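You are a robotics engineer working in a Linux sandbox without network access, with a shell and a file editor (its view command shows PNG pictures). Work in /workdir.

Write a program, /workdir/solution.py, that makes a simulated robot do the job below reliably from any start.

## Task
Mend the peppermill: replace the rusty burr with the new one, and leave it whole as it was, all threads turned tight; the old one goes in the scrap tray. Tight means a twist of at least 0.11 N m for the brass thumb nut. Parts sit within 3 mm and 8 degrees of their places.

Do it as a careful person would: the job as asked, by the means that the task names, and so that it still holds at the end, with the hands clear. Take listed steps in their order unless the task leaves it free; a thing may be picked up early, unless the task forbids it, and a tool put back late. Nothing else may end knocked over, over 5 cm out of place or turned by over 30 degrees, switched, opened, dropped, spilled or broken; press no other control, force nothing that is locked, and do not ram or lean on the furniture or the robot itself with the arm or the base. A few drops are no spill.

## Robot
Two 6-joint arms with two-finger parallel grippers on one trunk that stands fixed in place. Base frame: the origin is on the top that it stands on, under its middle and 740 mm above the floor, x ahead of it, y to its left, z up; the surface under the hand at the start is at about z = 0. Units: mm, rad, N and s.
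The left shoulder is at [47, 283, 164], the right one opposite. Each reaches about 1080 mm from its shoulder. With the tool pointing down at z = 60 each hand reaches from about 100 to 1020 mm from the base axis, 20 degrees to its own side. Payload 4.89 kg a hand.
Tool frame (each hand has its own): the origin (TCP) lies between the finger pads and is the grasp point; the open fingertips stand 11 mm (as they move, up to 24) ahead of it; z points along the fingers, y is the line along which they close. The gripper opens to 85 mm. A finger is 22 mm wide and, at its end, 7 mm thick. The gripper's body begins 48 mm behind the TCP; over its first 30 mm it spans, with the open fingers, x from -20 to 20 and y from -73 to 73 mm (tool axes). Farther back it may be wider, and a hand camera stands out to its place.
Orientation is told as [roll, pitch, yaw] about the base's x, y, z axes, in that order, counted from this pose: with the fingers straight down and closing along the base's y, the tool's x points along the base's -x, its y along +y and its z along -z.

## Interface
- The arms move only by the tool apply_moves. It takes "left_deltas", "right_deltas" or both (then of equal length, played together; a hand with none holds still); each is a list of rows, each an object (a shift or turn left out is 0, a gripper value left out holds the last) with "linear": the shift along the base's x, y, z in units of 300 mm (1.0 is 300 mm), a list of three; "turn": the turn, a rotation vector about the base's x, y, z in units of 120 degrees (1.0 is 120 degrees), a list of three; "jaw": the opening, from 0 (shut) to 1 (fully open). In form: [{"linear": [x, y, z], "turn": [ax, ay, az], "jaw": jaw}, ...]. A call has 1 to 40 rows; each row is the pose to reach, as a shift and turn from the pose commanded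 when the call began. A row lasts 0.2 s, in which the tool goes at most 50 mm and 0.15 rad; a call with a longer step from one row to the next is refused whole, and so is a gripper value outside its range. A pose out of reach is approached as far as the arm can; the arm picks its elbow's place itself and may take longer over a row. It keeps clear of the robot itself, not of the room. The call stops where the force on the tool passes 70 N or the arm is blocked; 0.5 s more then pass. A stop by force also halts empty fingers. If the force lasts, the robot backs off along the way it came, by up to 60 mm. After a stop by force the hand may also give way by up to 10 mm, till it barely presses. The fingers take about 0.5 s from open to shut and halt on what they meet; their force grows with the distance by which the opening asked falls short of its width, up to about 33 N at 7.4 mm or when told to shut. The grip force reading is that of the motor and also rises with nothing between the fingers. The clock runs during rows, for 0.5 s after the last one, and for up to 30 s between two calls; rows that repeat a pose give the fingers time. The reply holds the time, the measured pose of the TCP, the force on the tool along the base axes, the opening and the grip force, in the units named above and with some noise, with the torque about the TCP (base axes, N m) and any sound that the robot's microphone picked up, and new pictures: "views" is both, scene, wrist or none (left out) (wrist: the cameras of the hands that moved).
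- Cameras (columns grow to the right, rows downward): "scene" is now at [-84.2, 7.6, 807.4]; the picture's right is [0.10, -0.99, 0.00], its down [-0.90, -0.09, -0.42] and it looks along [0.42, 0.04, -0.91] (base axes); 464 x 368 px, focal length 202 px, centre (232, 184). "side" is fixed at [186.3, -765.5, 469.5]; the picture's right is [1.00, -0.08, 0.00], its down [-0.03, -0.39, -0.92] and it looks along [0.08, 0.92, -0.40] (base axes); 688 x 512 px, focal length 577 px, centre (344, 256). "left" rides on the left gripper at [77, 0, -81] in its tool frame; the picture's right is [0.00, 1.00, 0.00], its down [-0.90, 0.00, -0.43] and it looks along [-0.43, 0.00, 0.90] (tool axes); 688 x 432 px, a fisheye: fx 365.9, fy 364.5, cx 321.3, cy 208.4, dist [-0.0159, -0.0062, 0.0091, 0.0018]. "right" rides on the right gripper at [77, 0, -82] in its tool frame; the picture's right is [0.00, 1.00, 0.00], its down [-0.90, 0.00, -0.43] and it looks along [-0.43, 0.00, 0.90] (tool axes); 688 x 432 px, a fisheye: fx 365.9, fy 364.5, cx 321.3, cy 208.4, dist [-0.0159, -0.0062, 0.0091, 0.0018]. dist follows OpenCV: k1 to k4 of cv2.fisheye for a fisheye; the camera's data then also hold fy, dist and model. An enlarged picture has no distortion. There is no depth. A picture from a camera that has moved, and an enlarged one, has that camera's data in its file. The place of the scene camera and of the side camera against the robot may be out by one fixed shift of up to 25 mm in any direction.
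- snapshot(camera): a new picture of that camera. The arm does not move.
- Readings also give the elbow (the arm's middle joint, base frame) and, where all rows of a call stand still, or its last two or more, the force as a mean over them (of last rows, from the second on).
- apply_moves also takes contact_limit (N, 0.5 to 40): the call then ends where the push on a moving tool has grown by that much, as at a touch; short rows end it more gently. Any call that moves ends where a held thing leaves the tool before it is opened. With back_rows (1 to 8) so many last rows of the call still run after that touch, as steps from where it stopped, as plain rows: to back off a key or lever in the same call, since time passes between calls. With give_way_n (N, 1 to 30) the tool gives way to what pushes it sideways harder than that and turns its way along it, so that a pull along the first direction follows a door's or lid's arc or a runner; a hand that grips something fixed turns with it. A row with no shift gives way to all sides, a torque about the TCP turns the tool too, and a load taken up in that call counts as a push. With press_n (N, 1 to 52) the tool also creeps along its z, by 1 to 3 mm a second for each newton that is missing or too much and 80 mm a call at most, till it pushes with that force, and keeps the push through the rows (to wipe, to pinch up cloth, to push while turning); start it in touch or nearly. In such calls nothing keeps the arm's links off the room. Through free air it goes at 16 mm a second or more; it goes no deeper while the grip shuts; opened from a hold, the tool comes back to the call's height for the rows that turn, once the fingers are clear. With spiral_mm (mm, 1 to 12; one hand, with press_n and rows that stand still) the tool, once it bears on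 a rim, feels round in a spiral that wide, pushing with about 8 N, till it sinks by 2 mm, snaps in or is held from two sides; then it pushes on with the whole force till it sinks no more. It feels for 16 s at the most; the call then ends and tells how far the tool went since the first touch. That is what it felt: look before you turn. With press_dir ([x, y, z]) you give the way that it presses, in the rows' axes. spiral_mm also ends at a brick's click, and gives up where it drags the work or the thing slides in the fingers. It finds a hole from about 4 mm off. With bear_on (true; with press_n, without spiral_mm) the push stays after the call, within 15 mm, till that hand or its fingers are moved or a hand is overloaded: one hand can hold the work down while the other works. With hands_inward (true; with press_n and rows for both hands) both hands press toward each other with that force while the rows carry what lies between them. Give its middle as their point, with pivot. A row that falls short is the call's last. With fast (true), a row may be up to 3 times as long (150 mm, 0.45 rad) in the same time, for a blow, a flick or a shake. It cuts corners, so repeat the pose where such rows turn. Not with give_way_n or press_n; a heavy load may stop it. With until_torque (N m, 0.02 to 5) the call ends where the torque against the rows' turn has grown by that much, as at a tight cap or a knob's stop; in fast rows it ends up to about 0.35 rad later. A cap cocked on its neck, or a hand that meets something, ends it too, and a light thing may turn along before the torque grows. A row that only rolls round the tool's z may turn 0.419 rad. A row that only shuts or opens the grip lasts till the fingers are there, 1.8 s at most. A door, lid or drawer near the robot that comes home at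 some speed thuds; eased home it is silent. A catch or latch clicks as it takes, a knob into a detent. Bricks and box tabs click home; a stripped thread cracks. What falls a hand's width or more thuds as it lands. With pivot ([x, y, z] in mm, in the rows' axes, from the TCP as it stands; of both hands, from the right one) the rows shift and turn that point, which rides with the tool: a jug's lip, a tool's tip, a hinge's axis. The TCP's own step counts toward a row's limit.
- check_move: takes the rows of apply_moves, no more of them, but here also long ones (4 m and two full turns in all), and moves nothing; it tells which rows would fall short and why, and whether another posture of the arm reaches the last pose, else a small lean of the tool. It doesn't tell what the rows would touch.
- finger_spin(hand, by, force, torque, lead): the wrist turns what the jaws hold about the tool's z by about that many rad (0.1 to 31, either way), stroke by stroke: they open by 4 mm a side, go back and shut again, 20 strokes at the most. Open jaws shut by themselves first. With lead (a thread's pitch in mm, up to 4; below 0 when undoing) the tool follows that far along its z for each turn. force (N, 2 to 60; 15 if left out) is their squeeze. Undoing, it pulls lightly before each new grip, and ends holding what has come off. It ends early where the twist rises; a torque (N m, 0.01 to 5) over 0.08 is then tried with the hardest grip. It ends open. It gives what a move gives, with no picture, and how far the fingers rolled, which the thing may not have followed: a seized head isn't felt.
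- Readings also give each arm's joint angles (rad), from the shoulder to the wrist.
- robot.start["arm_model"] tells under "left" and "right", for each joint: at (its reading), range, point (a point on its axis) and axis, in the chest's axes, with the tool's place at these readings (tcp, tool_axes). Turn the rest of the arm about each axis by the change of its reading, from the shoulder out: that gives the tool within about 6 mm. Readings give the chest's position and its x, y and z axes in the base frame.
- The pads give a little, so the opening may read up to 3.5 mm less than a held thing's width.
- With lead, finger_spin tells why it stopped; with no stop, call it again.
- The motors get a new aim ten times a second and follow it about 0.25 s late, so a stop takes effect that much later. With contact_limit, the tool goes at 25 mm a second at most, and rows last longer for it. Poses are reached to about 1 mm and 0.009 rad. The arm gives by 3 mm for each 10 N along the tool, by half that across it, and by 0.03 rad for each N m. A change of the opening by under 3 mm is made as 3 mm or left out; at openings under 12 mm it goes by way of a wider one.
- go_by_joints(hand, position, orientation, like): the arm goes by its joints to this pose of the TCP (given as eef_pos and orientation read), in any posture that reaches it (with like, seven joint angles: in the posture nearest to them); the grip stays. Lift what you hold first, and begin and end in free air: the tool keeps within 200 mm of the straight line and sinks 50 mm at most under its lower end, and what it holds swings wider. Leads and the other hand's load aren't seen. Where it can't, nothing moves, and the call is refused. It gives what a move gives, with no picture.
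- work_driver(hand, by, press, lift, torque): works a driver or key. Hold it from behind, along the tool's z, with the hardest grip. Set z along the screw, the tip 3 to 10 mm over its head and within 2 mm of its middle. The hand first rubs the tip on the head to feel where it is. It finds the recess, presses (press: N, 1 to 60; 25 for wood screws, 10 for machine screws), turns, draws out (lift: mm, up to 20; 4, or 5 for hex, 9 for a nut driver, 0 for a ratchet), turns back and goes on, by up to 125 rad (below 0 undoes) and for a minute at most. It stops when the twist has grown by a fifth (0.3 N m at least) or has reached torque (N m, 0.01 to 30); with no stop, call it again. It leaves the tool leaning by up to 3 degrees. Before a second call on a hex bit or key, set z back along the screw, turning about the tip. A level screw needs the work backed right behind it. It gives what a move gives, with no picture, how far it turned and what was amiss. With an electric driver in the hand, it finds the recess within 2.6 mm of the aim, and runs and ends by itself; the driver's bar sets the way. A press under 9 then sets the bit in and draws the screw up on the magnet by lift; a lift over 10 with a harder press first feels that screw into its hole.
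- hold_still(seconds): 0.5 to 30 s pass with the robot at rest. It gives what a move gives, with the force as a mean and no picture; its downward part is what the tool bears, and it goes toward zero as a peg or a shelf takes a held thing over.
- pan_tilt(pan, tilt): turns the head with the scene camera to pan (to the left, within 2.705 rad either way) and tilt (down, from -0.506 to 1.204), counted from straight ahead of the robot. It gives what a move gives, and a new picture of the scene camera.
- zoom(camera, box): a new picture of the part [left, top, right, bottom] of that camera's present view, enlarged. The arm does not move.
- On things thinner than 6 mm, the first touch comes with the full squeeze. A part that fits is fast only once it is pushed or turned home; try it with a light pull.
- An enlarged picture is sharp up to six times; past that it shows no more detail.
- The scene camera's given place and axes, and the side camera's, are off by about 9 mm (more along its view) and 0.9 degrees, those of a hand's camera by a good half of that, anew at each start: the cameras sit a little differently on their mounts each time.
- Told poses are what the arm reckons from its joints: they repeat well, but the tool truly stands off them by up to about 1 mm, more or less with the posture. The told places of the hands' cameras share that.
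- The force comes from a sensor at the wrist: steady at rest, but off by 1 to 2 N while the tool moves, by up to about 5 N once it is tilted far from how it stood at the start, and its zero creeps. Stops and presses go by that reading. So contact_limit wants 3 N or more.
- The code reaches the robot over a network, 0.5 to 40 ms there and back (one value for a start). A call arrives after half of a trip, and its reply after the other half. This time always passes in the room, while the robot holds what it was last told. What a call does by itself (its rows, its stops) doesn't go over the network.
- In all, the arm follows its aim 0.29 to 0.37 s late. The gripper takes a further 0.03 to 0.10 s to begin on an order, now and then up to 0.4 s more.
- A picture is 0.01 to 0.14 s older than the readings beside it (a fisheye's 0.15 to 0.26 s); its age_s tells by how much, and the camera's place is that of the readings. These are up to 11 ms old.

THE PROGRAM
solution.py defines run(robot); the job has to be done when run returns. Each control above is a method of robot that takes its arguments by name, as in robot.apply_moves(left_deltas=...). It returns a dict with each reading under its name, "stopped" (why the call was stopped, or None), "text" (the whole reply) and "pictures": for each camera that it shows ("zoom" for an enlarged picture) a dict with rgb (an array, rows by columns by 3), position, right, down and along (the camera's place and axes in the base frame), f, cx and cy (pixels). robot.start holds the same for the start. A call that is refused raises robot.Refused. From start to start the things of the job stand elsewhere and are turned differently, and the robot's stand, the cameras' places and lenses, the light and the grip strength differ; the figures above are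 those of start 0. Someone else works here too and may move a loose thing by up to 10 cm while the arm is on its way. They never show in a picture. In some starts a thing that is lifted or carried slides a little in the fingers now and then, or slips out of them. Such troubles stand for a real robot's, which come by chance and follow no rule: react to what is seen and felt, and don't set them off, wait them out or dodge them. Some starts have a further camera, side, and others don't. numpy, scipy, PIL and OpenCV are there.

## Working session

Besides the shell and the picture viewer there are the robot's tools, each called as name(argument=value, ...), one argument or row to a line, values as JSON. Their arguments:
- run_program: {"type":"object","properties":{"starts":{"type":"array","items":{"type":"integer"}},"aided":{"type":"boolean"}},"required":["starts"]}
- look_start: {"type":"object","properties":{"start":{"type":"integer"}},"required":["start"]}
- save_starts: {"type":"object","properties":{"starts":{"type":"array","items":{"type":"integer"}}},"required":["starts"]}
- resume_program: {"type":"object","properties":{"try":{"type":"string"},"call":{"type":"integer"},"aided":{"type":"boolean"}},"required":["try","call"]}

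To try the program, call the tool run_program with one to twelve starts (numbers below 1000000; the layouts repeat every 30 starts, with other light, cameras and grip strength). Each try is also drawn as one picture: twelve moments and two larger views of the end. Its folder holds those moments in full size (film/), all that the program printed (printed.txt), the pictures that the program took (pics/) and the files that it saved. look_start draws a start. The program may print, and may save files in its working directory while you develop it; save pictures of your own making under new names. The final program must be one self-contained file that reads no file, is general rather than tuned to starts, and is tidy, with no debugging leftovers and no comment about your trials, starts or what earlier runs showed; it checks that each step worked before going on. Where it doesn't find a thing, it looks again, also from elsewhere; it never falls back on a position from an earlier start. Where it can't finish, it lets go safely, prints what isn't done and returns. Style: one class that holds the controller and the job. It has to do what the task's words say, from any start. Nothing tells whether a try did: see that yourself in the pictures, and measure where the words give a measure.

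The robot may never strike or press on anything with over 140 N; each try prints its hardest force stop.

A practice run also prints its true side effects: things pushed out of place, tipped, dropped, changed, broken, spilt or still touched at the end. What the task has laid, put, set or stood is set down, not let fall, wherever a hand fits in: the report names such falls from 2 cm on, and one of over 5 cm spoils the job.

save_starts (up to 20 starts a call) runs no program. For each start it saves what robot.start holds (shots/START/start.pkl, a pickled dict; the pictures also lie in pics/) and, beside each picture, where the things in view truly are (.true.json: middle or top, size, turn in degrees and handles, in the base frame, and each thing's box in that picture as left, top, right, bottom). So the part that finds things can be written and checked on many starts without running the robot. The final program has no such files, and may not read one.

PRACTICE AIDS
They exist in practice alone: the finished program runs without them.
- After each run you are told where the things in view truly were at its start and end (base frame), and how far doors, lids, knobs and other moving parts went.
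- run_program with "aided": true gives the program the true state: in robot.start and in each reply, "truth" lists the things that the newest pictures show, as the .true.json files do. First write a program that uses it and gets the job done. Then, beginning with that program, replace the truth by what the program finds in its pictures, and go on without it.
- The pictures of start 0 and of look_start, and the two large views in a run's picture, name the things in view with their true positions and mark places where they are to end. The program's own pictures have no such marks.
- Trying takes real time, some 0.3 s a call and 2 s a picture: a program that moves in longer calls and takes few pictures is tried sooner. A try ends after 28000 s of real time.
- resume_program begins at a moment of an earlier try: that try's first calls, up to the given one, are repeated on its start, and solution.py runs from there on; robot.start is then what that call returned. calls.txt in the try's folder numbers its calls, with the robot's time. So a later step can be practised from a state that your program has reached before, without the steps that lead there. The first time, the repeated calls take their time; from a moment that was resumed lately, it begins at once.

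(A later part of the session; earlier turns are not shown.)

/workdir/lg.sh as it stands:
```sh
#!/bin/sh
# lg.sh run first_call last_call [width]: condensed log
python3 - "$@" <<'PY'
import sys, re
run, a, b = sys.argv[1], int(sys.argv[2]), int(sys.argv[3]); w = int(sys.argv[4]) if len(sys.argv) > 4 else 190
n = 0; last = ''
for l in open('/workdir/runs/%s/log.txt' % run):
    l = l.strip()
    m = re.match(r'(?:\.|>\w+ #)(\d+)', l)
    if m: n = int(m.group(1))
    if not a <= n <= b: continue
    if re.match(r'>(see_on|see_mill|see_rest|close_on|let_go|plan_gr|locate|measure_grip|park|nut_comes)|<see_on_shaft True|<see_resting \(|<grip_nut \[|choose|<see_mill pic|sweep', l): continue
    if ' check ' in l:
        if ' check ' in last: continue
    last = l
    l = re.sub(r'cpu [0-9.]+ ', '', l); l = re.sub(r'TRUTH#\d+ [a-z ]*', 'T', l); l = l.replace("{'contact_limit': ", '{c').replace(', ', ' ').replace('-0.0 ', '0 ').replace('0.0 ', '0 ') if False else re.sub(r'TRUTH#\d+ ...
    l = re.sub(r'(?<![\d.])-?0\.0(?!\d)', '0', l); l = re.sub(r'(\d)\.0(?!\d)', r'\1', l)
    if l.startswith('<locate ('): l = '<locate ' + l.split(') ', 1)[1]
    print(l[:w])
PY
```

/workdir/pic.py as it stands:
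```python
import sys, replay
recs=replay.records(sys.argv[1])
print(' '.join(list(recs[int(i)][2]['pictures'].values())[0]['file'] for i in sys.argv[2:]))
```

```bash
cd /workdir && sed -n 460,900p main.py
```

```text
    def can_reach(self, goal):
        up, over, _ = self.route(goal)
        across = path(up, over, 300)
        poses = np.concatenate([[up], across[::-4][::-1], path(over, goal, 50)])
        return "every row" in self.robot.check_move(right_deltas=self.rows(poses))["text"]

    def choose(self, options, gap, ignore=()):
        """The first of these hand poses that can be lowered into, or None."""
        for margin in (10, 3):
            for hand in options:
                if abs(wrap(heading(hand) - neutral_yaw(hand))) > 2.9:
                    continue
                descent = frame(z=np.arange(0, 200, 15)) @ hand
                if self.is_clear(descent, gap, margin, ignore) and self.can_reach(hand):
                    return hand
        return None

    # Pictures

    @staticmethod
    def view(picture):
        camera = np.eye(4)
        camera[:3] = np.transpose([picture[key] for key in ("right", "down", "along", "position")])
        image = cv2.GaussianBlur(np.log(np.asarray(picture["rgb"], np.float32) + 14), (0, 0), 1)
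        return {"camera": camera, "image": image, "size": np.array(image.shape[1::-1]), "directions": {},
                "focal": np.array([picture["f"], picture.get("fy", picture["f"])]),
                "centre": np.array([picture["cx"], picture["cy"]]),
                "fisheye": picture["dist"] if picture.get("model") == "fisheye" else None}

    def note(self, picture):
        return dict(self.view(picture), hand=self.hand, gap=self.gap)

    def snapshot(self):
        self.rest()
        return self.note(self.robot.snapshot(camera="right")["pictures"]["right"])

    def zoom(self, name, pose, margin):
        """An enlarged picture of a thing at this pose and of so many mm around it."""
        self.rest()
        points = place(pose, OUTLINE[name][::3, :3])
        points = (points[:, None] + grid([-margin, margin], [-margin, margin], [0])).reshape(-1, 3)
        pixels = self.project(dict(self.lens, camera=self.hand @ self.camera_on_hand), points)
        low, high, size = pixels.min(0), pixels.max(0), self.lens["size"]
        half = int(np.clip((high - low).max() / 2, 60, size.min() / 2))
        u, v = np.clip((low + high) / 2, half, size - half).astype(int).tolist()
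        reply = self.robot.zoom(camera="right", box=[u - half, v - half, u + half, v + half])
        return self.note(reply["pictures"]["zoom"])

    def project(self, picture, points, mount=None):
        camera = picture["camera"] @ (self.mount if mount is None else mount)
        local = (points - camera[:3, 3]) @ camera[:3, :3]
        if picture["fisheye"] is None:
            factor = 1 / np.maximum(local[..., 2], 1)
        else:
            radius = np.hypot(local[..., 0], local[..., 1]) + 1e-9
            angle = np.arctan2(radius, local[..., 2])
            factor = angle * np.polyval([*picture["fisheye"][::-1], 1], angle ** 2) / radius
        return picture["centre"] + picture["focal"] * local[..., :2] * factor[..., None]

    def edges_in(self, picture, poses, outline, mount=None):
        """The pixels of outline points, and the outline's normals there."""
        pixels = self.project(picture, place(poses, outline[:, :3]), mount)
        along = self.project(picture, place(poses, outline[:, :3] + 0.1 * outline[:, 3:6]), mount) - pixels
        return pixels, along[..., ::-1] * [1, -1] / (norm(along, axis=-1, keepdims=True) + 1e-9)

    @staticmethod
    def in_frame(picture, pixels):
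        return ((pixels > 3) & (pixels < picture["size"] - 4)).all(-1)

    @staticmethod
    def pixels_per_mm(picture, pose):
        return picture["focal"][0] / norm((picture["camera"] - pose)[:3, 3])

    def resting(self):
        return {name: pose for name, pose in self.things.items() if name != self.held and name not in self.lost}

    def visible(self, picture, name, poses):
        """The points of a thing's outline that nothing hides, with the things at these poses."""
        scene = {**self.resting(), **({self.held: picture["hand"] @ self.grip} if self.held else {}), **poses}
        pose = scene.pop(name)
        blockers = [(scene[other], SOLIDS[other]) for other in scene
                    if other in FACE or other == MILL if norm((scene[other] - pose)[:2, 3]) < 150]
        outline = showing(name, pose, (picture["camera"] @ self.mount)[:3, 3],
                          blockers + [(picture["hand"], fingers(picture["gap"]))])
        return outline[self.in_frame(picture, self.project(picture, place(pose, outline[:, :3])))]

    def colour_matches(self, name, picture, points):
        """Which of the points show the colour of this thing."""
        pixels = self.project(picture, points)
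        red, green, blue = np.moveaxis(sample(picture["image"], pixels) - self.table_colour, -1, 0)
        (red0, red1), (blue0, blue1) = COLOUR[name]
        return ((red0 < red - green) & (red - green < red1) & (blue0 < blue - green) & (blue - green < blue1)
                & self.in_frame(picture, pixels))

    def agreement(self, picture, outline, poses, blur):
        """For each pose, how well the picture's edges, blurred by so many mm, run along the outline."""
        blur = round(max(blur * self.pixels_per_mm(picture, poses[len(poses) // 2]), 1))
        if blur not in picture["directions"]:
            dx, dy = (cv2.Sobel(picture["image"], cv2.CV_32F, *order) / 8 for order in ((1, 0), (0, 1)))
            xx, yy, xy = (dx * dx).sum(2), (dy * dy).sum(2), (dx * dy).sum(2)
            doubled = np.dstack([xx - yy, 2 * xy]) / (xx + yy + 0.04 ** 2)[..., None]
            picture["directions"][blur] = cv2.GaussianBlur(doubled, (0, 0), blur)
        scores = []
        for first in range(0, len(poses), 2000):
            pixels, normals = self.edges_in(picture, poses[first:first + 2000], outline)
            field, nx, ny = sample(picture["directions"][blur], pixels), normals[..., 0], normals[..., 1]
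            along = field[..., 0] * (nx * nx - ny * ny) + field[..., 1] * 2 * nx * ny
            scores.append((along * self.in_frame(picture, pixels)).sum(1) / max(len(outline), 1))
        return np.concatenate(scores)

    def sweep(self, picture, poses, about, shifts, blur):
        """Tries the things, as one body, at these shifts in the frame about.

        Returns the few best shifts that differ from each other, and the best score.
        """
        pieces = []
        for name, pose in poses.items():
            outline, local = self.visible(picture, name, poses), inv(about) @ pose
            pieces.append(np.c_[place(local, outline[:, :3]), outline[:, 3:6] @ local[:3, :3].T])
        outline = np.vstack(pieces)
        shifts = np.pad(shifts, ((0, 0), (0, 6 - shifts.shape[1])))
        scores = self.agreement(picture, outline[::len(outline) // 130 + 1], about @ frame(*shifts.T), blur)
        best, left = [], shifts[np.argsort(-scores)]
        while len(left) and len(best) < 4:
            best.append(left[0])
            left = left[norm((left - left[0]) * [1, 1, 1, 15, 15, 15], axis=1) > 2.5 * blur]
        return best, scores.max()

    @staticmethod
    def nearest_edges(picture, pixels, normals, reach):
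        """How far along each normal the best edge within reach lies, in pixels, and a weight for it."""
        steps = np.arange(-np.ceil(reach) - 1.5, np.ceil(reach) + 2)
        probes = pixels[:, None] + steps[:, None] * normals[:, None]
        beside = normals[:, None, ::-1] * [-1.5, 1.5]
        profile = sum(sample(picture["image"], probes + side * beside) for side in (-1, 0, 1)) / 3
        slope, offsets = norm(np.diff(profile, axis=1), axis=2), steps[1:-2] + 0.5
        before, here, after = slope[:, :-2], slope[:, 1:-1], slope[:, 2:]
        peaks = np.where((here >= before) & (here >= after), here, 0)
        best = np.arange(len(pixels)), np.argmax(np.sqrt(peaks) * np.exp(-(offsets / reach) ** 2), axis=1)
        bend = np.minimum(before[best] - 2 * here[best] + after[best], -1e-6)
        fraction = np.clip((before[best] - after[best]) / bend / 2, -0.5, 0.5)
        return offsets[best[1]] + fraction, np.minimum(peaks[best] / 0.06, 1) ** 2

    def adjust(self, pictures, scene, spread, values, reaches=(1.2, 0.8, 0.5, 0.4)):
        """Draws outlines onto the pictures' edges.

        scene(values) gives the camera's mount and the things' poses; spread tells how far from zero
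        each value is likely to be. Returns the values and, for the worst picture, the share of
        outline points that lie on an edge.
        """
        for reach in reaches:
            mount, poses = scene(values)
            nudged = [scene(values + 1e-3 * nudge) for nudge in np.diag(spread)]
            slopes, errors, weights, sources = [], [], [], []
            for index, picture in enumerate(pictures):
                for name, pose in poses.items():
                    outline, scale = self.visible(picture, name, poses), self.pixels_per_mm(picture, pose)
                    pixels, normals = self.edges_in(picture, pose, outline, mount)
                    offsets, weight = self.nearest_edges(picture, pixels, normals, max(reach * scale, 2.5))
                    moved = [self.project(picture, place(other[name], outline[:, :3]), other_mount)
                             for other_mount, other in nudged]
                    slopes.append(((np.array(moved) - pixels) * normals).sum(2).T / (1e-3 * scale))
                    errors.append(offsets / scale)
                    weights.append(weight)
                    sources.append(np.full(len(outline), index))
            slopes, errors, weights, sources = map(np.concatenate, (slopes, errors, weights, sources))
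            change = np.zeros(len(values))
            for _ in range(4):
                trust = 3 * weights / (1 + ((errors - slopes @ change) / (reach / 2)) ** 2) ** 2
                change = np.linalg.solve(slopes.T @ (slopes * trust[:, None]) + np.eye(len(values)),
                                         slopes.T @ (trust * errors) - values / spread)
            values = values + change * spread
        on_edge = weights * (abs(errors - slopes @ change) < 0.3)
        return values, min(on_edge[sources == index].sum() / max((sources == index).sum(), 40)
                           for index in range(len(pictures)))

    def match(self, picture, name, pose, about, shifts, blur, spread):
        """The pose of one thing, searched for by shifts in the frame about, and how well it fits."""
        def scene(values):
            return self.mount, {name: about @ frame(*values) @ inv(about) @ pose}

        starts = [np.zeros(6)] + self.sweep(picture, {name: pose}, about, shifts, blur)[0]
        fits = [self.adjust([picture], scene, np.array(spread, float), start) for start in starts]
        values, quality = max(fits, key=lambda fit: fit[1] - 0.005 * norm(fit[0] / spread))
        return scene(values)[1][name], quality

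    # Finding things

    def on_shaft(self, name):
        foot = (inv(self.things[MILL]) @ self.things[name])[:3, 3]
        return name in self.resting() and norm(foot[:2]) < 7 and foot[2] > 55

    def whole_mill(self):
        return {name: pose for name, pose in self.resting().items()
                if name == MILL or name in SEAT and self.on_shaft(name)}

    def shift_mill(self, motion):
        self.things.update({name: motion @ pose for name, pose in self.whole_mill().items()})

    def take_overview(self, x):
        pictures = []
        for y in (-250, 0, 230):
            self.approach(*self.route(frame(x, y, SURVEY)))
            pictures.append(self.snapshot())
        ground = grid(np.arange(100, 450, 10), np.arange(-400, 400, 10), [0])
        self.table_colour = np.median(sample(pictures[1]["image"], self.project(pictures[1], ground)), axis=0)
        return pictures

    def find_tray(self, name, pictures):
        """A patch of the tray's colour and size, seen from as nearly above as may be."""
        xs, ys = np.arange(0, 640, 2), np.arange(-620, 620, 2)
        best = 30
        for picture in pictures:
            mask = self.colour_matches(name, picture, grid(xs, ys, [TRAY_RIM[name] * 0.8]))
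            mask = cv2.morphologyEx(mask.reshape(len(xs), -1).astype(np.uint8), cv2.MORPH_OPEN, np.ones((3, 3)))
            for contour in cv2.findContours(mask, cv2.RETR_EXTERNAL, cv2.CHAIN_APPROX_SIMPLE)[0]:
                corners = cv2.boxPoints(cv2.minAreaRect(contour))[:, ::-1] * 2 + [xs[0], ys[0]]
                short, long = sorted(np.diff(corners[:3], axis=0), key=norm)
                middle = corners.mean(0)
                error = abs(norm(short) - 109) + abs(norm(long) - 129) + norm(middle - picture["camera"][:2, 3]) / 40
                if error < best:
                    best, self.things[name] = error, frame(*middle, 0, np.arctan2(short[1], short[0]))
        return best < 30

    def find_leaflet(self, pictures):
        trials = frame(*grid(np.arange(280, 620, 8), span(300, 8), [0], span(0.3, 0.05)).T)
        for blur in (6, 2):
            scores = sum(self.agreement(picture, OUTLINE[LEAFLET][::2], trials, blur) for picture in pictures)
            self.things[LEAFLET] = trials[scores.argmax()]
            trials = self.things[LEAFLET] @ frame(*grid(span(16, 2), span(16, 2), [0], span(0.06, 0.01)).T)

    def find_mill(self, pictures):
        """Looks closely where two views agree on brass at the mill's height, till the mill is seen there."""
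        xs, ys = np.arange(100, 600, 4), np.arange(-400, 400, 4)
        cells = grid(xs, ys, [SEAT[CRANK] - 5 if self.on_shaft(HOPPER) else RING_TOP])
        brass = [cv2.GaussianBlur(self.colour_matches(HOPPER, picture, cells).reshape(len(xs), -1).astype(np.float32),
                                  (0, 0), 5).ravel() for picture in pictures]
        evidence = np.sort(brass, axis=0)[-2]
        stack = {name: frame(z=pose[2, 3]) for name, pose in self.whole_mill().items()}
        last = self.things[MILL]
        self.things = {name: pose for name, pose in self.things.items() if name not in stack}
        for name, pose in self.resting().items():
            evidence[within(place(inv(pose), cells * [1, 1, 0]), SOLIDS[name], 35)] = -1
        for _ in range(3):
            spot = frame(*cells[evidence.argmax(), :2])
            evidence[norm(cells[:, :2] - spot[:2, 3], axis=1) < 50] = -1
            self.look_from(*spot[:2, 3], 290)
            picture = self.zoom(MILL, spot, 45)
            coarse = grid(span(27, 3), span(27, 3), [0], span(0.3, 0.1))
            fine = grid(span(4, 1), span(4, 1), span(16, 4), span(0.08, 0.04))
            fits = []
            for pose in spot @ frame(yaw=np.arange(12) * np.pi / 6):
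                for shifts, blur in ((coarse, 2.5), (fine, 1)):
                    poses = {name: pose @ seat for name, seat in stack.items()}
                    best, score = self.sweep(picture, poses, pose, shifts, blur)
                    pose = pose @ frame(*best[0])
                fits.append((score, pose))
            score, pose = max(fits, key=lambda fit: fit[0])
            found = score > 0.25
            if found:
                break
        self.things.update({name: at_height(pose if found else last, 0) @ seat for name, seat in stack.items()})
        return found

    def survey(self):
        """Finds the mill, the trays and the leaflet, from further places if need be."""
        pictures = []
        for x in (230, 360, 170):
            latest = self.take_overview(x)
            pictures += latest
            self.find_leaflet(latest)
            self.find_tray(SPARES, pictures)
            if self.find_tray(SCRAP, pictures) and self.find_mill(latest):
                self.overview = pictures
                return
        raise RuntimeError("the mill or the scrap tray was not found")

    def calibrate(self):
        """Learns how the camera sits on the hand from five views of the mill; tells if they agree."""
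        mill, pictures, equations, offsets = self.things[MILL], [], [], []
        for side, z, turn in ((70, 280, 0), (-70, 280, 0), (0, 200, 0), (0, 200, 2), (0, 200, -2)):
            goal = frame(*mill[:2, 3], z, neutral_yaw(mill) + turn) @ frame(y=side)
            (self.travel if side else self.move)(goal)
            picture = self.zoom(MILL, raised(mill, 20), 15)
            shifts = grid(span(21, 1.5), span(21, 1.5), span(16, 4))
            best, _ = self.sweep(picture, self.whole_mill(), mill, shifts, 1)
            pictures.append(picture)
            equations.append(np.c_[-(picture["camera"] @ self.mount)[:3, :3], np.eye(3)[:, :2]])
            offsets.append(mill[:3, :3] @ best[0][:3])
        guess = np.linalg.lstsq(np.vstack(equations), np.concatenate(offsets), rcond=None)[0]
        old_mount, start = self.mount, self.whole_mill()

        def scene(values):
            motion = frame(*values[6:8]) @ mill @ frame(yaw=values[8]) @ inv(mill)
            poses = {name: motion @ pose for name, pose in start.items()}
            for name, (x, y, yaw) in ((HOPPER, values[9:12]), (CRANK, values[12:15])):
                poses[name] = poses[name] @ frame(x, y, 0, yaw)
            return old_mount @ frame(*values[:6]), poses

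        spread = np.array([8, 8, 8, 0.01, 0.01, 0.01, 20, 20, 0.1, 0.3, 0.3, 0.02, 0.3, 0.3, 0.02])
        values = np.r_[guess[:3], 0, 0, 0, guess[3:], np.zeros(7)]
        for reaches in ((3, 2, 1.5), (1.2, 0.8, 0.5, 0.4)):
            self.mount = scene(values)[0]
            values, quality = self.adjust(pictures, scene, spread, values, reaches)
        self.mount, poses = scene(values) if quality > 0.4 else (old_mount, start)
        self.things.update(poses)
        return quality > 0.4

    def see_mill(self):
        """Measures the mill from where the hand is, and returns the picture."""
        mill = self.things[MILL]
        picture = self.zoom(MILL, raised(mill, 20), 12)
        shifts, spread = grid(span(4, 1), span(4, 1), [0], span(0.04, 0.02)), (4, 4, 0.2, 0.04, 1e-5, 1e-5)
        fits = [self.match(picture, MILL, mill, mill, shifts, 0.7, spread)]
        if fits[0][1] < 0.6:
            best, _ = self.sweep(picture, self.whole_mill(), mill, grid(span(30, 2), span(30, 2)), 1.4)
            guesses = mill @ frame(*best[0][:3], span(0.4, 0.08))
            fits += [self.match(picture, MILL, guess, guess, shifts, 0.7, spread) for guess in guesses]
        pose, quality = max(fits, key=lambda fit: fit[1])
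        if quality > 0.45:
            self.shift_mill(pose @ inv(mill))
            return picture
        if not any(self.find_mill(self.take_overview(x)) for x in (230, 360)):
            raise RuntimeError("the mill was not found again")
        raise InterruptedError("the mill had moved")

    def is_part(self, name, picture, pose, quality):
        """A close fit will do, except for the burrs, which differ only in colour."""
        if quality > 0.72 and name not in (OLD_BURR, NEW_BURR):
            return True
        face = place(pose, (FACE if is_upright(pose) else CORE)[name][:, :3])
        return quality > 0.42 and self.colour_matches(name, picture, face).mean() > 0.35

    def see_on_shaft(self, name, picture):
        """Looks for a part at any height on the shaft."""
        seat, turn = raised(self.things[MILL], SEAT[name]), {HOPPER: np.pi / 2, CRANK: 0.18}.get(name, 0.01)
        pitches = [-0.08, -0.04, 0] if name == CRANK else [0]
        for heights in (np.arange(0, 8), np.arange(8, STUD_TOP - SEAT[name] + 2)):
            shifts = grid([0], [0], heights, span(turn, 0.06), pitches)
            pose, quality = self.match(picture, name, seat, seat, shifts, 0.6, (0.4, 0.4, 30, turn, 0.05, 0.02))
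            if self.is_part(name, picture, pose, quality):
                self.things[name] = pose
                self.lost.pop(name, None)
                return True
        return False

    def see_resting(self, name, guesses, reach, needed=0):
        """Looks for a part within so many mm of these poses; returns the pose that fits best, or None."""
        picture = self.zoom(name, guesses[0], reach + 3)
        fits = []
        for guess in guesses:
            turn = min(reach / 35, 0.25) if has_heading(name, guess) else 0.01
            shifts = grid(span(reach, 1), span(reach, 1), [0], span(turn, 0.04))
            spread = (reach, reach, 0.4, turn, 0.002 if is_upright(guess) else 0.02, 0.002)
            fits.append(self.match(picture, name, guess, footing(name, guess), shifts, 0.7, spread))
        pose, quality = max(fits, key=lambda fit: fit[1])
        return pose if quality > needed and self.is_part(name, picture, pose, quality) else None

    def measure_grip(self, slide=14):
        """Measures how the held part sits between the fingers."""
        name = self.held
        picture = self.zoom(name, self.hand @ self.grip, 4 + slide / 2)
        pose, pads = self.hand @ self.grip, self.hand @ frame(z=-12)
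        turn = 0.12 if name in (CRANK, HOPPER) else 0.01
        shifts = grid(span(4, 1), [0], np.arange(-slide, 6), span(turn, 0.04), span(0.25, 0.05))
        pose, quality = self.match(picture, name, pose, pads, shifts, 0.7, (1, 0.3, 5, turn, 0.06, 0.005))
        if quality > 0.5:
            self.grip = inv(self.hand) @ pose
        return quality > 0.5

    def floor_at(self, points):
        """The height of what a part would stand on at these places."""
        z = np.zeros(len(points))
        for name, floor in TRAY_FLOOR.items():
            if name in self.things:
                z[within(place(inv(self.things[name]), points), [box(-55, 55, -65, 65, -99, 999)], 0)] = floor
        z[within(place(inv(self.things[MILL]), points), [block(43, -99, 999)], 0)] = SEAT[HOPPER]
        return z

    def scan(self, name, middle, needed):
        """Looks from above for a part lying any way up around this place; it must fit better than needed."""
        self.look_from(*middle, 290)
        picture = self.snapshot()
        cells = grid(span(170, 2.5), span(170, 2.5), [0]) + [*middle, 0]
        cells[:, 2] = self.floor_at(cells)
        contrast = norm(cv2.morphologyEx(picture["image"], cv2.MORPH_GRADIENT, np.ones((3, 3))), axis=2)
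        busy = cv2.GaussianBlur(contrast, (0, 0), 5)
        cells = cells[sample(busy, self.project(picture, cells + [0, 0, HEIGHT[name] * 0.7])) > 0.12]
        for other, pose in self.resting().items():
            cells = cells[~within(place(inv(pose), cells + [0, 0, 4]), SOLIDS[other], 10 if other in SEAT else 2)]
        if not len(cells):
            return False
        ways, eye = ways_to_lie(name, heading(self.lost[name])), np.array([0, 0, picture["camera"][2, 3]])
        outlines = [showing(name, way, eye) for way in ways]
        scores = np.array([self.agreement(picture, outline[::len(outline) // 70 + 1], frame(*cells.T) @ way, 1.2)
                           for way, outline in zip(ways, outlines)])
        for _ in range(4):
            spot = cells[scores.max(0).argmax()]
            near = norm(cells - spot, axis=1) < 20
            guesses = [frame(*cells[near][scores[way, near].argmax()]) @ ways[way]
                       for way in np.argsort(-scores[:, near].max(1))[:20]]
            scores[:, near] = -1
            pose = self.see_resting(name, guesses, 7)
            if pose is None:
                continue
            close = self.choose([frame(*spot[:2], z, neutral_yaw(frame(*spot)) + turn)
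                                 for z in (spot[2] + 120, CARRY, 290) for turn in (0, 1.2, -1.2)], 85)
            if close is not None:
                self.travel(close)
            pose = self.see_resting(name, [pose] + guesses, 7, needed)
            if pose is not None:
                self.things[name] = pose
                del self.lost[name]
                return True
            self.look_from(*middle, 290)
        return False

    def search(self, name):
        """Finds a lost part: on the mill, around the place where it was last, or anywhere on the table."""
        last = self.lost[name][:2, 3]
        self.jaws(85)
        if norm(last - self.things[MILL][:2, 3]) < 60:
            self.travel(at_height(self.things[MILL], CARRY))
            if self.see_on_shaft(name, self.see_mill()):
                return
        places = sorted(grid([190, 390], [-330, -110, 110, 330]), key=lambda middle: norm(middle - last))
        for needed in (0.55, 0):
            if any(self.scan(name, middle, needed) for middle in [np.maximum(last, [170, -500])] + places):
                return
        raise RuntimeError(f"the {name} was not found")

    # Handling the parts

    @staticmethod
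    def opening(name):
        return 85 if name == HOPPER else WIDTH[name] + 17

    @staticmethod
    def grasp_at(tips, lean):
        """The hand's pose over a footing, with the fingertips so high above it."""
        pinch = tips + 5.5 * np.cos(lean) + 11 * abs(np.sin(lean))
```

```bash
cd /workdir && sed -n 900,1320p main.py
```

```text
        pinch = tips + 5.5 * np.cos(lean) + 11 * abs(np.sin(lean))
        return frame(z=pinch, pitch=lean) @ frame(z=TIPS - 5.5)

    def proper_grasps(self, name, pose):
        """Poses of the hand, best first: as upright as can be, or so as to stand a fallen part up."""
        if name == CRANK or abs(pose[2, 2]) < 0.8:
            turns = [0, np.pi]
        else:
            turns = [0, np.pi, 1.57, -1.57, 0.8, -0.8, 2.4, -2.4] if name == HOPPER else BETWEEN_FLUTES
        level, tips, leans = footing(name, pose), TIPS_ABOVE_FOOT[name], LEANS
        if not is_upright(pose):
            tips, leans = min(tips, 9), LEANS + (-0.5, 0.7)
        hands = [level @ frame(yaw=turn) @ self.grasp_at(tips, lean) for lean in leans for turn in turns]
        if not is_upright(pose):
            hands.sort(key=lambda hand: -(righting(name, inv(hand) @ pose) @ inv(hand) @ pose)[2, 2].round(2))
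        return hands

    def makeshift_grasps(self, name, pose):
        """Poses of the hand that serve only to take a part out of a tight spot."""
        level = footing(name, pose)
        spots = place(pose, np.array([PINCH[name]] + [HUB] * (name == CRANK)))
        return [frame(x, y, level[2, 3], heading(level) + turn) @ self.grasp_at(tips, lean)
                for tips in (4, 12) for lean in LEANS for turn in TWELFTHS for x, y, _ in spots]

    def plan_grasp(self, name):
        """The hand's pose in the frame of the part's footing."""
        pose, on_shaft = self.things[name], self.on_shaft(name)
        touched = self.whole_mill() if on_shaft else [name]
        hand = self.choose(self.proper_grasps(name, pose), self.opening(name), touched)
        if hand is None and not on_shaft:
            hand = self.choose(self.makeshift_grasps(name, pose), self.opening(name))
        if hand is None:
            self.lost[name] = pose
            raise InterruptedError(f"the hand cannot get at the {name}")
        return inv(footing(name, pose)) @ hand

    def locate(self, name, reach=6):
        """Measures a part that should be close to its known place; returns its footing."""
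        pose = self.things[name]
        if self.on_shaft(name):
            missing = not self.see_on_shaft(name, self.see_mill())
        else:
            seen = self.see_resting(name, [pose], reach)
            self.things[name] = pose if seen is None else seen
            missing = seen is None and is_upright(pose)
        if missing:
            self.lost[name] = pose
            raise InterruptedError(f"the {name} is not where it was")
        return footing(name, self.things[name])

    def pick(self, name):
        if name == NUT and self.on_shaft(NUT):
            return self.unscrew()
        grasp, on_shaft = self.plan_grasp(name), self.on_shaft(name)
        pose = self.things[name]
        hover = CARRY - 20 if on_shaft else bounds(name, pose)[1][2] + TIPS + 14
        self.jaws(self.opening(name))
        self.travel(at_height(footing(name, pose) @ grasp, hover))
        hand = self.locate(name, 12) @ grasp
        self.move(at_height(hand, hover))
        self.lower(hand)
        self.settle(hand, 0.5)
        if not on_shaft:
            hand = self.locate(name, 3) @ grasp
            if norm((self.hand - hand)[:3, 3]) > 1:
                self.feel(hand)
        self.close_on(name)
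        self.move(raised(self.aim, 75 if on_shaft else 40), step=12)

    def close_on(self, name):
        pose, on_shaft = self.things[name], self.on_shaft(name)
        self.jaws(0)
        if not (self.jaws_fit(name) if on_shaft else 8 < self.gap < self.opening(name) - 5):
            self.jaws(self.opening(name))
            self.lost[name] = pose
            raise InterruptedError(f"the fingers missed the {name}")
        self.held, self.held_width, self.grip = name, self.gap, inv(self.hand) @ pose
        off_centre = (inv(self.hand) @ raised(footing(name, pose), 8))[1, 3]
        self.grip[1, 3] -= off_centre * (abs(off_centre) < 9)

    def jaws_fit(self, name):
        return -3.5 < self.gap - WIDTH[name] < 2.2

    def holds_properly(self):
        return is_upright(self.grip) and norm(self.grip[:2, 3]) < 25 and self.jaws_fit(self.held)

    def let_go(self, floor):
        """Opens the fingers, clear of the surface at this height, and leaves the part where it is."""
        lowest = place(self.hand, fill(fingers(self.opening(self.held))))[:, 2].min()
        if lowest < floor + 0.7:
            self.move(raised(self.aim, floor + 1 - lowest))
        name, self.held = self.held, None
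        self.things[name] = self.hand @ self.grip
        self.jaws(self.opening(name))

    def holding_at(self, target):
        """The hand's pose that puts the held part at the target."""
        return target @ inv(self.grip)

    def set_down(self, targets):
        """Puts the held part at the first of these poses that the hand can get to."""
        name, stands_for_sure = self.held, self.holds_properly()
        for target in targets:
            if self.choose([self.holding_at(target)], self.opening(name), [SCRAP] * (name == OLD_BURR)) is not None:
                break
        else:
            raise RuntimeError(f"the hand cannot get to a place for the {name}")
        self.travel(raised(self.holding_at(target), 50))
        measured = self.measure_grip()
        hand = self.holding_at(target)
        if measured:
            self.lower(raised(hand, 8))
        self.feel(raised(hand, -4), step=2, force=3)
        floor = self.floor_at(target[None, :3, 3])[0]
        self.let_go(floor)
        self.things[name] = frame(*self.things[name][:2, 3], floor, heading(self.things[name]))
        if not stands_for_sure:
            self.lost[name] = self.things[name]
        self.move(self.aim @ frame(z=HEIGHT[name] + 12), step=15)
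        if stands_for_sure:
            self.locate(name)

    def free_spots(self, enough):
        """Places on the bare table, best first: with up to so much room round them, and near the mill."""
        cells = grid(np.arange(110, 520, 10), np.arange(-420, 330, 10), [2])
        room = np.minimum(LEANING_REACH - norm(cells[:, :2] - ARM_AXIS, axis=1), enough)
        for name, pose in self.resting().items():
            for margin in range(enough + 30, -10, -5):
                near = within(place(inv(pose), cells), SOLIDS[name], margin)
                room[near] = np.minimum(room[near], margin - 25 * (name == MILL))
        for middle, radius in ROBOT_FEET:
            room = np.minimum(room, norm(cells[:, :2] - middle, axis=1) - radius)
        bare = np.zeros(len(cells), bool)
        for picture in self.overview:
            pixels = self.project(picture, cells)
            shade = sample(picture["image"], pixels) - self.table_colour
            bare |= self.in_frame(picture, pixels) & (np.ptp(shade, axis=1) < 0.25) & (shade[:, 1] > -0.7)
        merit = 8 * room - norm(cells[:, :2] - self.things[MILL][:2, 3], axis=1) - 1000 * ~bare
        spots, left = [], cells[np.argsort(-merit), :2]
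        while len(spots) < 24:
            spots.append(frame(*left[0]))
            left = left[norm(left - left[0], axis=1) > 35]
        return spots

    def ways_to_put(self, name, spot):
        """Turns for the held part: upright if it can be, else with its top toward the arm for the next grasp."""
        if is_upright(self.grip):
            return frame(yaw=heading(self.things[MILL]) + np.array([0, -0.8, 0.8]))
        yaws = neutral_yaw(spot) + np.array([0, -1.2, 1.2, -2.3, 2.3])
        turns = frame(yaw=yaws) @ righting(name, self.grip) @ self.grip
        if is_upright(turns[0]):
            return turns
        return sorted(turns, key=lambda turn: turn[:2, 2] @ (spot[:2, 3] - ARM_AXIS))[:3]

    def park(self, name):
        """Puts the held part down on a free spot of the table."""
        spots = self.free_spots(85 if is_upright(self.grip) else 140)
        as_held = [spot @ lying(name, frame(yaw=neutral_yaw(spot)) @ self.grip) for spot in spots]
        self.set_down([spot @ lying(name, turn) for spot in spots for turn in self.ways_to_put(name, spot)] + as_held)

    def scrap(self, name):
        """Stands the held part in the scrap tray."""
        for _ in range(3):
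            before = self.things[SCRAP]
            self.look_from(max(before[0, 3] + 25, 230), before[1, 3] - 20, 280)
            if not self.find_tray(SCRAP, [self.snapshot()]) and not self.find_tray(SCRAP, self.take_overview(230)):
                raise RuntimeError("the scrap tray was not found again")
            if norm((self.things[SCRAP] - before)[:2, 3]) < 20:
                break
        x, y = self.things[SCRAP][:2, 3]
        self.set_down([frame(x + dx, y + dy, TRAY_FLOOR[SCRAP]) @ lying(name, frame(yaw=yaw, pitch=pitch))
                       for pitch in (0, 0.25, -0.25) for dx, dy in ((0, 0), (12, 0), (24, 0), (-15, 15), (0, -20))
                       for yaw in (1.8, 2.35, 1.05, 3, 0)])

    def held_foot(self):
        """The middle of the held part's foot in the mill's frame."""
        return (inv(self.things[MILL]) @ self.hand @ self.grip)[:3, 3]

    def fit(self, name):
        """Lowers the held part over the shaft, and lets go only once it is down."""
        seat = NUT_LOOSE if name == NUT else SEAT[name]
        turns = {CRANK: [0], HOPPER: [0, np.pi]}.get(name, TWELFTHS)
        for turn in turns:
            hand = self.holding_at(self.things[MILL] @ frame(z=seat, yaw=turn))
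            if self.choose([hand], self.opening(name), self.whole_mill()) is not None:
                break
        else:
            self.park(name)
            raise InterruptedError(f"the {name} has to be gripped anew")

        def target(z):
            return self.holding_at(self.things[MILL] @ frame(z=z, yaw=turn))

        self.travel(at_height(target(seat) @ frame(x=45, y=45 * (name == CRANK)), CARRY))
        self.see_mill()
        measured = self.measure_grip()
        if measured:
            self.move(at_height(target(seat), CARRY), step=20)
            self.lower(target(STUD_TOP + 10))
        if not measured or not self.measure_grip():
            self.park(name)
            raise InterruptedError(f"the {name} sits askew in the fingers")
        self.move(target(STUD_TOP + 4))
        self.settle(target(STUD_TOP + 4))
        self.feel(target(seat - 1.5), step=3, force=3.5)
        for _ in range(3):
            if self.held_foot()[2] < seat + 2.5:
                break
            self.command([{}] * 5, self.aim, press_n=6, spiral_mm=3, press_dir=[0, 0, -1])
            self.measure_grip(slide=4)
        self.measure_grip(slide=4)
        foot = self.held_foot()
        if foot[2] > seat + 2.8 or norm(foot[:2]) > 12:
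            self.move(raised(self.aim, STUD_TOP + 25 - foot[2]), step=10)
            raise InterruptedError(f"the {name} did not go down on the shaft")
        self.let_go(RING_TOP)
        self.move(at_height(self.aim, CARRY - 20), step=20)
        self.locate(name)

    def is_parked(self, name):
        return is_upright(self.things[name]) and self.things[name][2, 3] < 15

    def is_scrapped(self, name):
        middle = place(inv(self.things[SCRAP]) @ self.things[name], np.array([0, 0, HEIGHT[name] / 2]))
        return within(middle, [box(-45, 45, -55, 55, 0, 25)], 0).all()

    def is_fitted(self, name):
        seat = NUT_LOOSE if name == NUT else SEAT[name]
        return self.on_shaft(name) and (self.things[name] - self.things[MILL])[2, 3] < seat + 2

    def bring(self, name, deliver, has_arrived):
        """Takes a part from wherever it is to where it belongs."""
        for _ in range(16):
            try:
                if name in self.lost:
                    self.search(name)
                if self.held != name:
                    if has_arrived(name):
                        return
                    self.pick(name)
                (deliver if self.holds_properly() else self.park)(name)
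            except InterruptedError as setback:
                print(f"{setback}; trying again")
        raise RuntimeError(f"the {name} could not be brought to its place")

    # The thumb nut

    def grip_nut(self, foot, turn):
        """Shuts the fingers on the nut, with the wrist turned so far from its middle."""
        mill = self.things[MILL]
        hand = frame(*mill[:2, 3], mill[2, 3] + foot + TIPS + 2.5, neutral_yaw(mill) + turn)
        self.jaws(WIDTH[NUT] + 12)
        if norm((self.aim - hand)[:3, 3]) > 5:
            self.move(at_height(hand, CARRY - 20))
            self.lower(hand)
        else:
            back = neutral_yaw(mill) + wrap(heading(self.aim) - neutral_yaw(mill))
            self.twist(neutral_yaw(mill) + turn - back)
            self.move(hand)
        self.settle(hand, 0.6)
        self.rest()
        unloaded = self.state["right_mean force"][2], self.state["right_moment"][2]
        self.jaws(0)
        if not self.jaws_fit(NUT):
            raise InterruptedError("the fingers missed the nut")
        return unloaded

    def measure_nut(self):
        """Looks at the nut from above; returns its foot's height on the shaft."""
        self.jaws(self.opening(NUT))
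        self.travel(at_height(self.things[MILL], CARRY - 20))
        return (self.locate(NUT) - self.things[MILL])[2, 3]

    def nut_comes_off(self, unloaded):
        """Pulls lightly on the gripped nut."""
        start = self.aim
        for lift in (2, 4):
            self.follow(np.array([raised(start, lift)] * 4))
            if self.state["right_mean force"][2] - unloaded < -3:
                self.follow(np.array([start]))
                return False
        return True

    def unscrew(self):
        """Undoes the nut stroke by stroke, and ends holding it."""
        foot = self.measure_nut()
        for stroke in range(11):
            unloaded, _ = self.grip_nut(min(foot, NUT_LOOSE), -STROKE / 2)
            if stroke or foot < NUT_LOOSE - 0.8:
                self.twist(STROKE, PITCH, until_torque=0.15 if foot > SEAT[NUT] + 2 else 1)
                foot += PITCH * STROKE / (2 * np.pi)
            if foot > NUT_LOOSE - 0.8 and self.nut_comes_off(unloaded):
                self.held, self.held_width, self.grip = NUT, self.gap, frame(z=-TIPS - 2.5)
                self.move(raised(self.aim, 30), step=10)
                return
        raise InterruptedError("the nut did not come off")

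    def torque_up(self, foot):
        """Turns the nut on in small steps; returns the most twist felt."""
        _, unloaded = self.grip_nut(foot, 0.5)
        most = 0
        for _ in range(14):
            self.twist(-0.05, rate=0.025)
            most = max(most, self.state["right_moment"][2] - unloaded)
            if most >= TIGHT_AIM:
                break
        return most

    def run_down(self, foot):
        """Screws the nut down till it resists, slowly over the last turns."""
        for _ in range(10):
            self.grip_nut(max(foot, SEAT[NUT]), STROKE / 2)
            rate = 0.4 if foot > SEAT[NUT] + 2 else 0.08
            for _ in range(2):
                if self.twist(-STROKE / 2, -PITCH / 2, rate, until_torque=0.08):
                    return
            foot -= PITCH * STROKE / (2 * np.pi)

    def crank_is_straight(self):
        seen = self.see_on_shaft(CRANK, self.see_mill())
        return seen and abs(heading(inv(self.things[MILL]) @ self.things[CRANK])) < 0.06

    def straighten_crank(self):
        """Eases the nut, and centres the crank in its play by closing the fingers round its knob."""
        self.grip_nut(SEAT[NUT], 0)
        self.twist(0.5, rate=0.1)
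        self.jaws(46)
        knob = self.things[MILL] @ frame(x=-60, z=SEAT[CRANK] + 18 + TIPS)
        self.travel(knob)
        for gap in (36, 29, 23, 46):
            self.jaws(gap)
        self.move(at_height(self.aim, CARRY - 20), step=20)

    def tighten(self):
        """Ends only when the nut is felt to be tight and seen to be down, on a straight crank."""
        twist = 0
        for _ in range(8):
            try:
                self.bring(NUT, self.fit, self.is_fitted)
                foot = self.measure_nut()
                if foot < SEAT[NUT] + 1 and twist >= TIGHT_ENOUGH:
                    if self.crank_is_straight():
                        return
                    self.straighten_crank()
                twist = 0
                self.run_down(foot)
                twist = self.torque_up(SEAT[NUT])
            except InterruptedError as setback:
                print(f"{setback}; trying again")
        raise RuntimeError("the nut did not come tight on a straight crank")

    # The job

    def get_ready(self):
        """Lifts the left arm out of the way, finds the things and calibrates the camera."""
        shift = LEFT_REST - self.state["left_eef_pos"]
        shares = np.linspace(0, 1, int(norm(shift) / 40) + 2)[1:]
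        self.state = self.robot.apply_moves(left_deltas=[row(shift * share, LEFT_TURN * share) for share in shares])
        self.move(at_height(self.aim, SURVEY))
        self.things = {MILL: frame(), **{name: frame(z=SEAT[name]) for name in (OLD_BURR, HOPPER, CRANK, NUT)}}
        for _ in range(3):
            self.survey()
            if self.calibrate():
                break
        else:
            raise RuntimeError("the mill was not seen clearly")
        self.find_tray(SPARES, self.overview)
        spares = self.things.get(SPARES, self.things[MILL])
        self.things[NEW_BURR] = raised(facing(spares, self.things[MILL]), TRAY_FLOOR[SPARES])
        if SPARES not in self.things:
            self.lost[NEW_BURR] = self.things[NEW_BURR]

    def withdraw(self):
        """Puts down what the hand still holds, and lifts the open hand clear."""
        if self.held:
            self.bring(self.held, self.park, self.is_parked)
        self.jaws(self.gap + 17)
        self.move(at_height(self.aim, max(self.aim[2, 3], 280)))

    def run(self):
        steps = [("find the things", self.get_ready)]
        steps += [(f"take off the {name}", lambda name=name: self.bring(name, self.park, self.is_parked))
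                  for name in (NUT, CRANK, HOPPER)]
        steps += [("scrap the rusty burr", lambda: self.bring(OLD_BURR, self.scrap, self.is_scrapped))]
        steps += [(f"fit the {name}", lambda name=name: self.bring(name, self.fit, self.is_fitted))
                  for name in (NEW_BURR, HOPPER, CRANK, NUT)]
        steps += [("tighten the thumb nut", self.tighten)]
        troubles = (RuntimeError, InterruptedError, ValueError, self.robot.Refused)
        for index, (_, step) in enumerate(steps):
            try:
                step()
            except troubles as reason:
                print(f"Stopped: {reason}. Not done: {', '.join(label for label, _ in steps[index:])}.")
                break
        else:
            print("The mill is mended.")
        try:
            self.withdraw()
        except troubles as reason:
            print(f"The hand is not clear: {reason}.")


def run(robot):
    MillMender(robot).run()
```

```bash
cd /workdir && for s in 100 84 97; do echo == $s; ./lg.sh 044_start$s 11 36 | grep -v "^\.[0-9]" | head -30; done; python3 pic.py 044_start100 35; python3 pic.py 044_start84 35; python3 pic.py 044_start97 35
```

```text
== 100
>find_leaflet #11 [pic#5 pic#8 pic#11]
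<find_leaflet None T[477 -104] yaw -89 tilt 0 z [0 265] | est (376 -112 0 | 1.1 0 0) err [-101 -8]
>find_tray #11 spares tray [pic#5 pic#8 pic#11]
<find_tray True T[234 -333] yaw -103 tilt 0 z [0 12] | est (228 -337.6 0 | 76.4 0 0) err [-6 -4.6]
>find_tray #11 scrap tray [pic#5 pic#8 pic#11]
<find_tray True T[166 167] yaw -72 tilt 0 z [0 22] | est (160.5 161.5 0 | 107.3 0 0) err [-5.5 -5.5]
>find_mill #11 [pic#5 pic#8 pic#11]
<find_mill True T[268 -164] yaw -27 tilt 0 z [0 137] | est (266.3 -169.8 0 | 153.4 0 0) err [-1.7 -5.8]
>calibrate #14
adjust [1.271 5.83 -1.073 -0.001 0.009 0.001 1.191 5.711 -0.005 0.043 0.051 -0.002 0.024 0.055 0] 0.739
adjust [1.293 5.845 -1.068 -0.002 0.009 0.001 1.208 5.72 -0.005 0.051 0.038 -0.001 0.008 0.02 0] 0.782
<calibrate True mount (1.3 5.8 -1.1 | -0.1 0.5 0.1) T[268 -164] yaw -27 tilt 0 z [0 137] | est (267.5 -164.1 0 | 153.1 0 0) err [-0.5 -0.1]
>find_tray #30 spares tray [pic#5 pic#8 pic#11]
<find_tray True T[234 -333] yaw -103 tilt 0 z [0 12] | est (232.8 -332.9 0 | 76.5 0 0) err [-1.2 0.1]
>bring #30 thumb nut park is_parked
>pick #30 thumb nut
>unscrew #30
>measure_nut #30
match pic#35 mill body [(265.4 -163.1 0 | 153.1 0 0) 0.792]
match pic#35 thumb nut [(265.5 -163.1 136.1 | 153.1 0.3 0) 0.230]
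is_part thumb nut False q 0.23 col 0.58 rg 0.07 bg -0.64 g 0.02
match pic#35 thumb nut [(265.5 -163.1 136.2 | 153.1 0.8 0) 0.270]
is_part thumb nut False q 0.27 col 0.58 rg 0.08 bg -0.63 g 0.01
<see_on_shaft False cpu 0.4
<locate RAISED InterruptedError('the thumb nut is not where it was')
<measure_nut RAISED InterruptedError('the thumb nut is not where it was')
<unscrew RAISED InterruptedError('the thumb nut is not where it was')
<pick RAISED InterruptedError('the thumb nut is not where it was')
PRINT the thumb nut is not where it was; trying again
>search #35 thumb nut
== 84
>find_leaflet #11 [pic#5 pic#8 pic#11]
<find_leaflet None T[464 2] yaw -94 tilt 0 z [0 265] | est (366.2 4.1 0 | -4 0 0) err [-97.8 2.1]
>find_tray #11 spares tray [pic#5 pic#8 pic#11]
<find_tray True T[233 -274] yaw -84 tilt 0 z [0 12] | est (227.1 -277.8 0 | 96.2 0 0) err [-5.9 -3.8]
>find_tray #11 scrap tray [pic#5 pic#8 pic#11]
<find_tray True T[193 261] yaw -107 tilt 0 z [0 22] | est (187.4 259 0 | 72.6 0 0) err [-5.6 -2]
>find_mill #11 [pic#5 pic#8 pic#11]
<find_mill True T[217 -21] yaw -85 tilt 0 z [0 137] | est (216.1 -27.2 0 | 95.7 0 0) err [-0.9 -6.2]
>calibrate #14
adjust [4.022 3.181 9.348 -0.002 -0.003 0.004 0.132 6.076 -0.021 -0.136 0.031 0.001 -0.087 -0.03 0] 0.640
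adjust [4.031 3.012 9.208 -0.002 -0.003 0.003 0.162 6.061 -0.02 -0.166 0.078 0 -0.08 -0.048 -0.002] 0.643
<calibrate True mount (4 3 9.2 | -0.1 -0.1 0.2) T[217 -21] yaw -85 tilt 0 z [0 137] | est (216.3 -21.1 0 | 94.6 0 0) err [-0.7 -0.1]
>find_tray #30 spares tray [pic#5 pic#8 pic#11]
<find_tray True T[233 -274] yaw -84 tilt 0 z [0 12] | est (231.2 -275.1 0 | 95.7 0 0) err [-1.8 -1.1]
>bring #30 thumb nut park is_parked
>pick #30 thumb nut
>unscrew #30
>measure_nut #30
match pic#35 mill body [(216.1 -19.2 0 | 94.4 0 0) 0.668]
match pic#35 thumb nut [(216 -19.2 127.5 | 94.4 0 -0.3) 0.300]
is_part thumb nut False q 0.30 col 1.00 rg 0.08 bg -1.23 g -0.09
match pic#35 thumb nut [(216.2 -19.2 136.5 | 94.4 0.2 0.1) 0.304]
is_part thumb nut False q 0.30 col 0.58 rg 0.09 bg -1.06 g -0.07
<see_on_shaft False cpu 0.4
<locate RAISED InterruptedError('the thumb nut is not where it was')
<measure_nut RAISED InterruptedError('the thumb nut is not where it was')
<unscrew RAISED InterruptedError('the thumb nut is not where it was')
<pick RAISED InterruptedError('the thumb nut is not where it was')
PRINT the thumb nut is not where it was; trying again
>search #35 thumb nut
== 97
>find_leaflet #11 [pic#5 pic#8 pic#11]
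<find_leaflet None T[493 -78] yaw -90 tilt 0 z [0 265] | est (402 -86 0 | -0.6 0 0) err [-91 -8]
>find_tray #11 spares tray [pic#5 pic#8 pic#11]
<find_tray True T[246 -329] yaw -65 tilt 0 z [0 12] | est (248 -334.2 0 | 114.2 0 0) err [2 -5.2]
>find_tray #11 scrap tray [pic#5 pic#8 pic#11]
<find_tray True T[262 328] yaw -123 tilt 0 z [0 22] | est (265.5 320.7 0 | 56.3 0 0) err [3.5 -7.3]
>find_mill #11 [pic#5 pic#8 pic#11]
<find_mill True T[296 -23] yaw -52 tilt 0 z [0 137] | est (301.4 -23.6 0 | 128 0 0) err [5.4 -0.6]
>calibrate #14
adjust [4.027 -5.941 -0.65 -0.01 0.003 -0.003 -6.403 -0.325 0.006 -0.011 0.078 0 0.048 -0.01 0] 0.613
adjust [3.993 -6.062 -0.66 -0.01 0.003 -0.004 -6.246 -0.225 0.005 0.023 0.211 -0.001 0.119 0.066 -0.001] 0.650
<calibrate True mount (4 -6.1 -0.7 | -0.5 0.2 -0.2) T[296 -23] yaw -52 tilt 0 z [0 137] | est (295.2 -23.8 0 | 128.3 0 0) err [-0.8 -0.8]
>find_tray #30 spares tray [pic#5 pic#8 pic#11]
<find_tray True T[246 -329] yaw -65 tilt 0 z [0 12] | est (244.6 -329.8 0 | 114.7 0 0) err [-1.4 -0.8]
>bring #30 thumb nut park is_parked
>pick #30 thumb nut
>unscrew #30
>measure_nut #30
match pic#35 mill body [(292.9 -21.9 0 | 128.3 0 0) 0.682]
match pic#35 thumb nut [(293 -21.9 127.9 | 128.3 0.6 0.3) 0.299]
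is_part thumb nut False q 0.30 col 1.00 rg 0.07 bg -1.04 g -0.09
match pic#35 thumb nut [(293 -21.8 136.6 | 128.3 -0.5 0.1) 0.303]
is_part thumb nut False q 0.30 col 0.50 rg 0.05 bg -0.22 g 0.07
<see_on_shaft False cpu 0.4
<locate RAISED InterruptedError('the thumb nut is not where it was')
<measure_nut RAISED InterruptedError('the thumb nut is not where it was')
<unscrew RAISED InterruptedError('the thumb nut is not where it was')
<pick RAISED InterruptedError('the thumb nut is not where it was')
PRINT the thumb nut is not where it was; trying again
>search #35 thumb nut
runs/044_start100/pics/044_zoom.png
runs/044_start84/pics/044_zoom.png
runs/044_start97/pics/044_zoom.png
```

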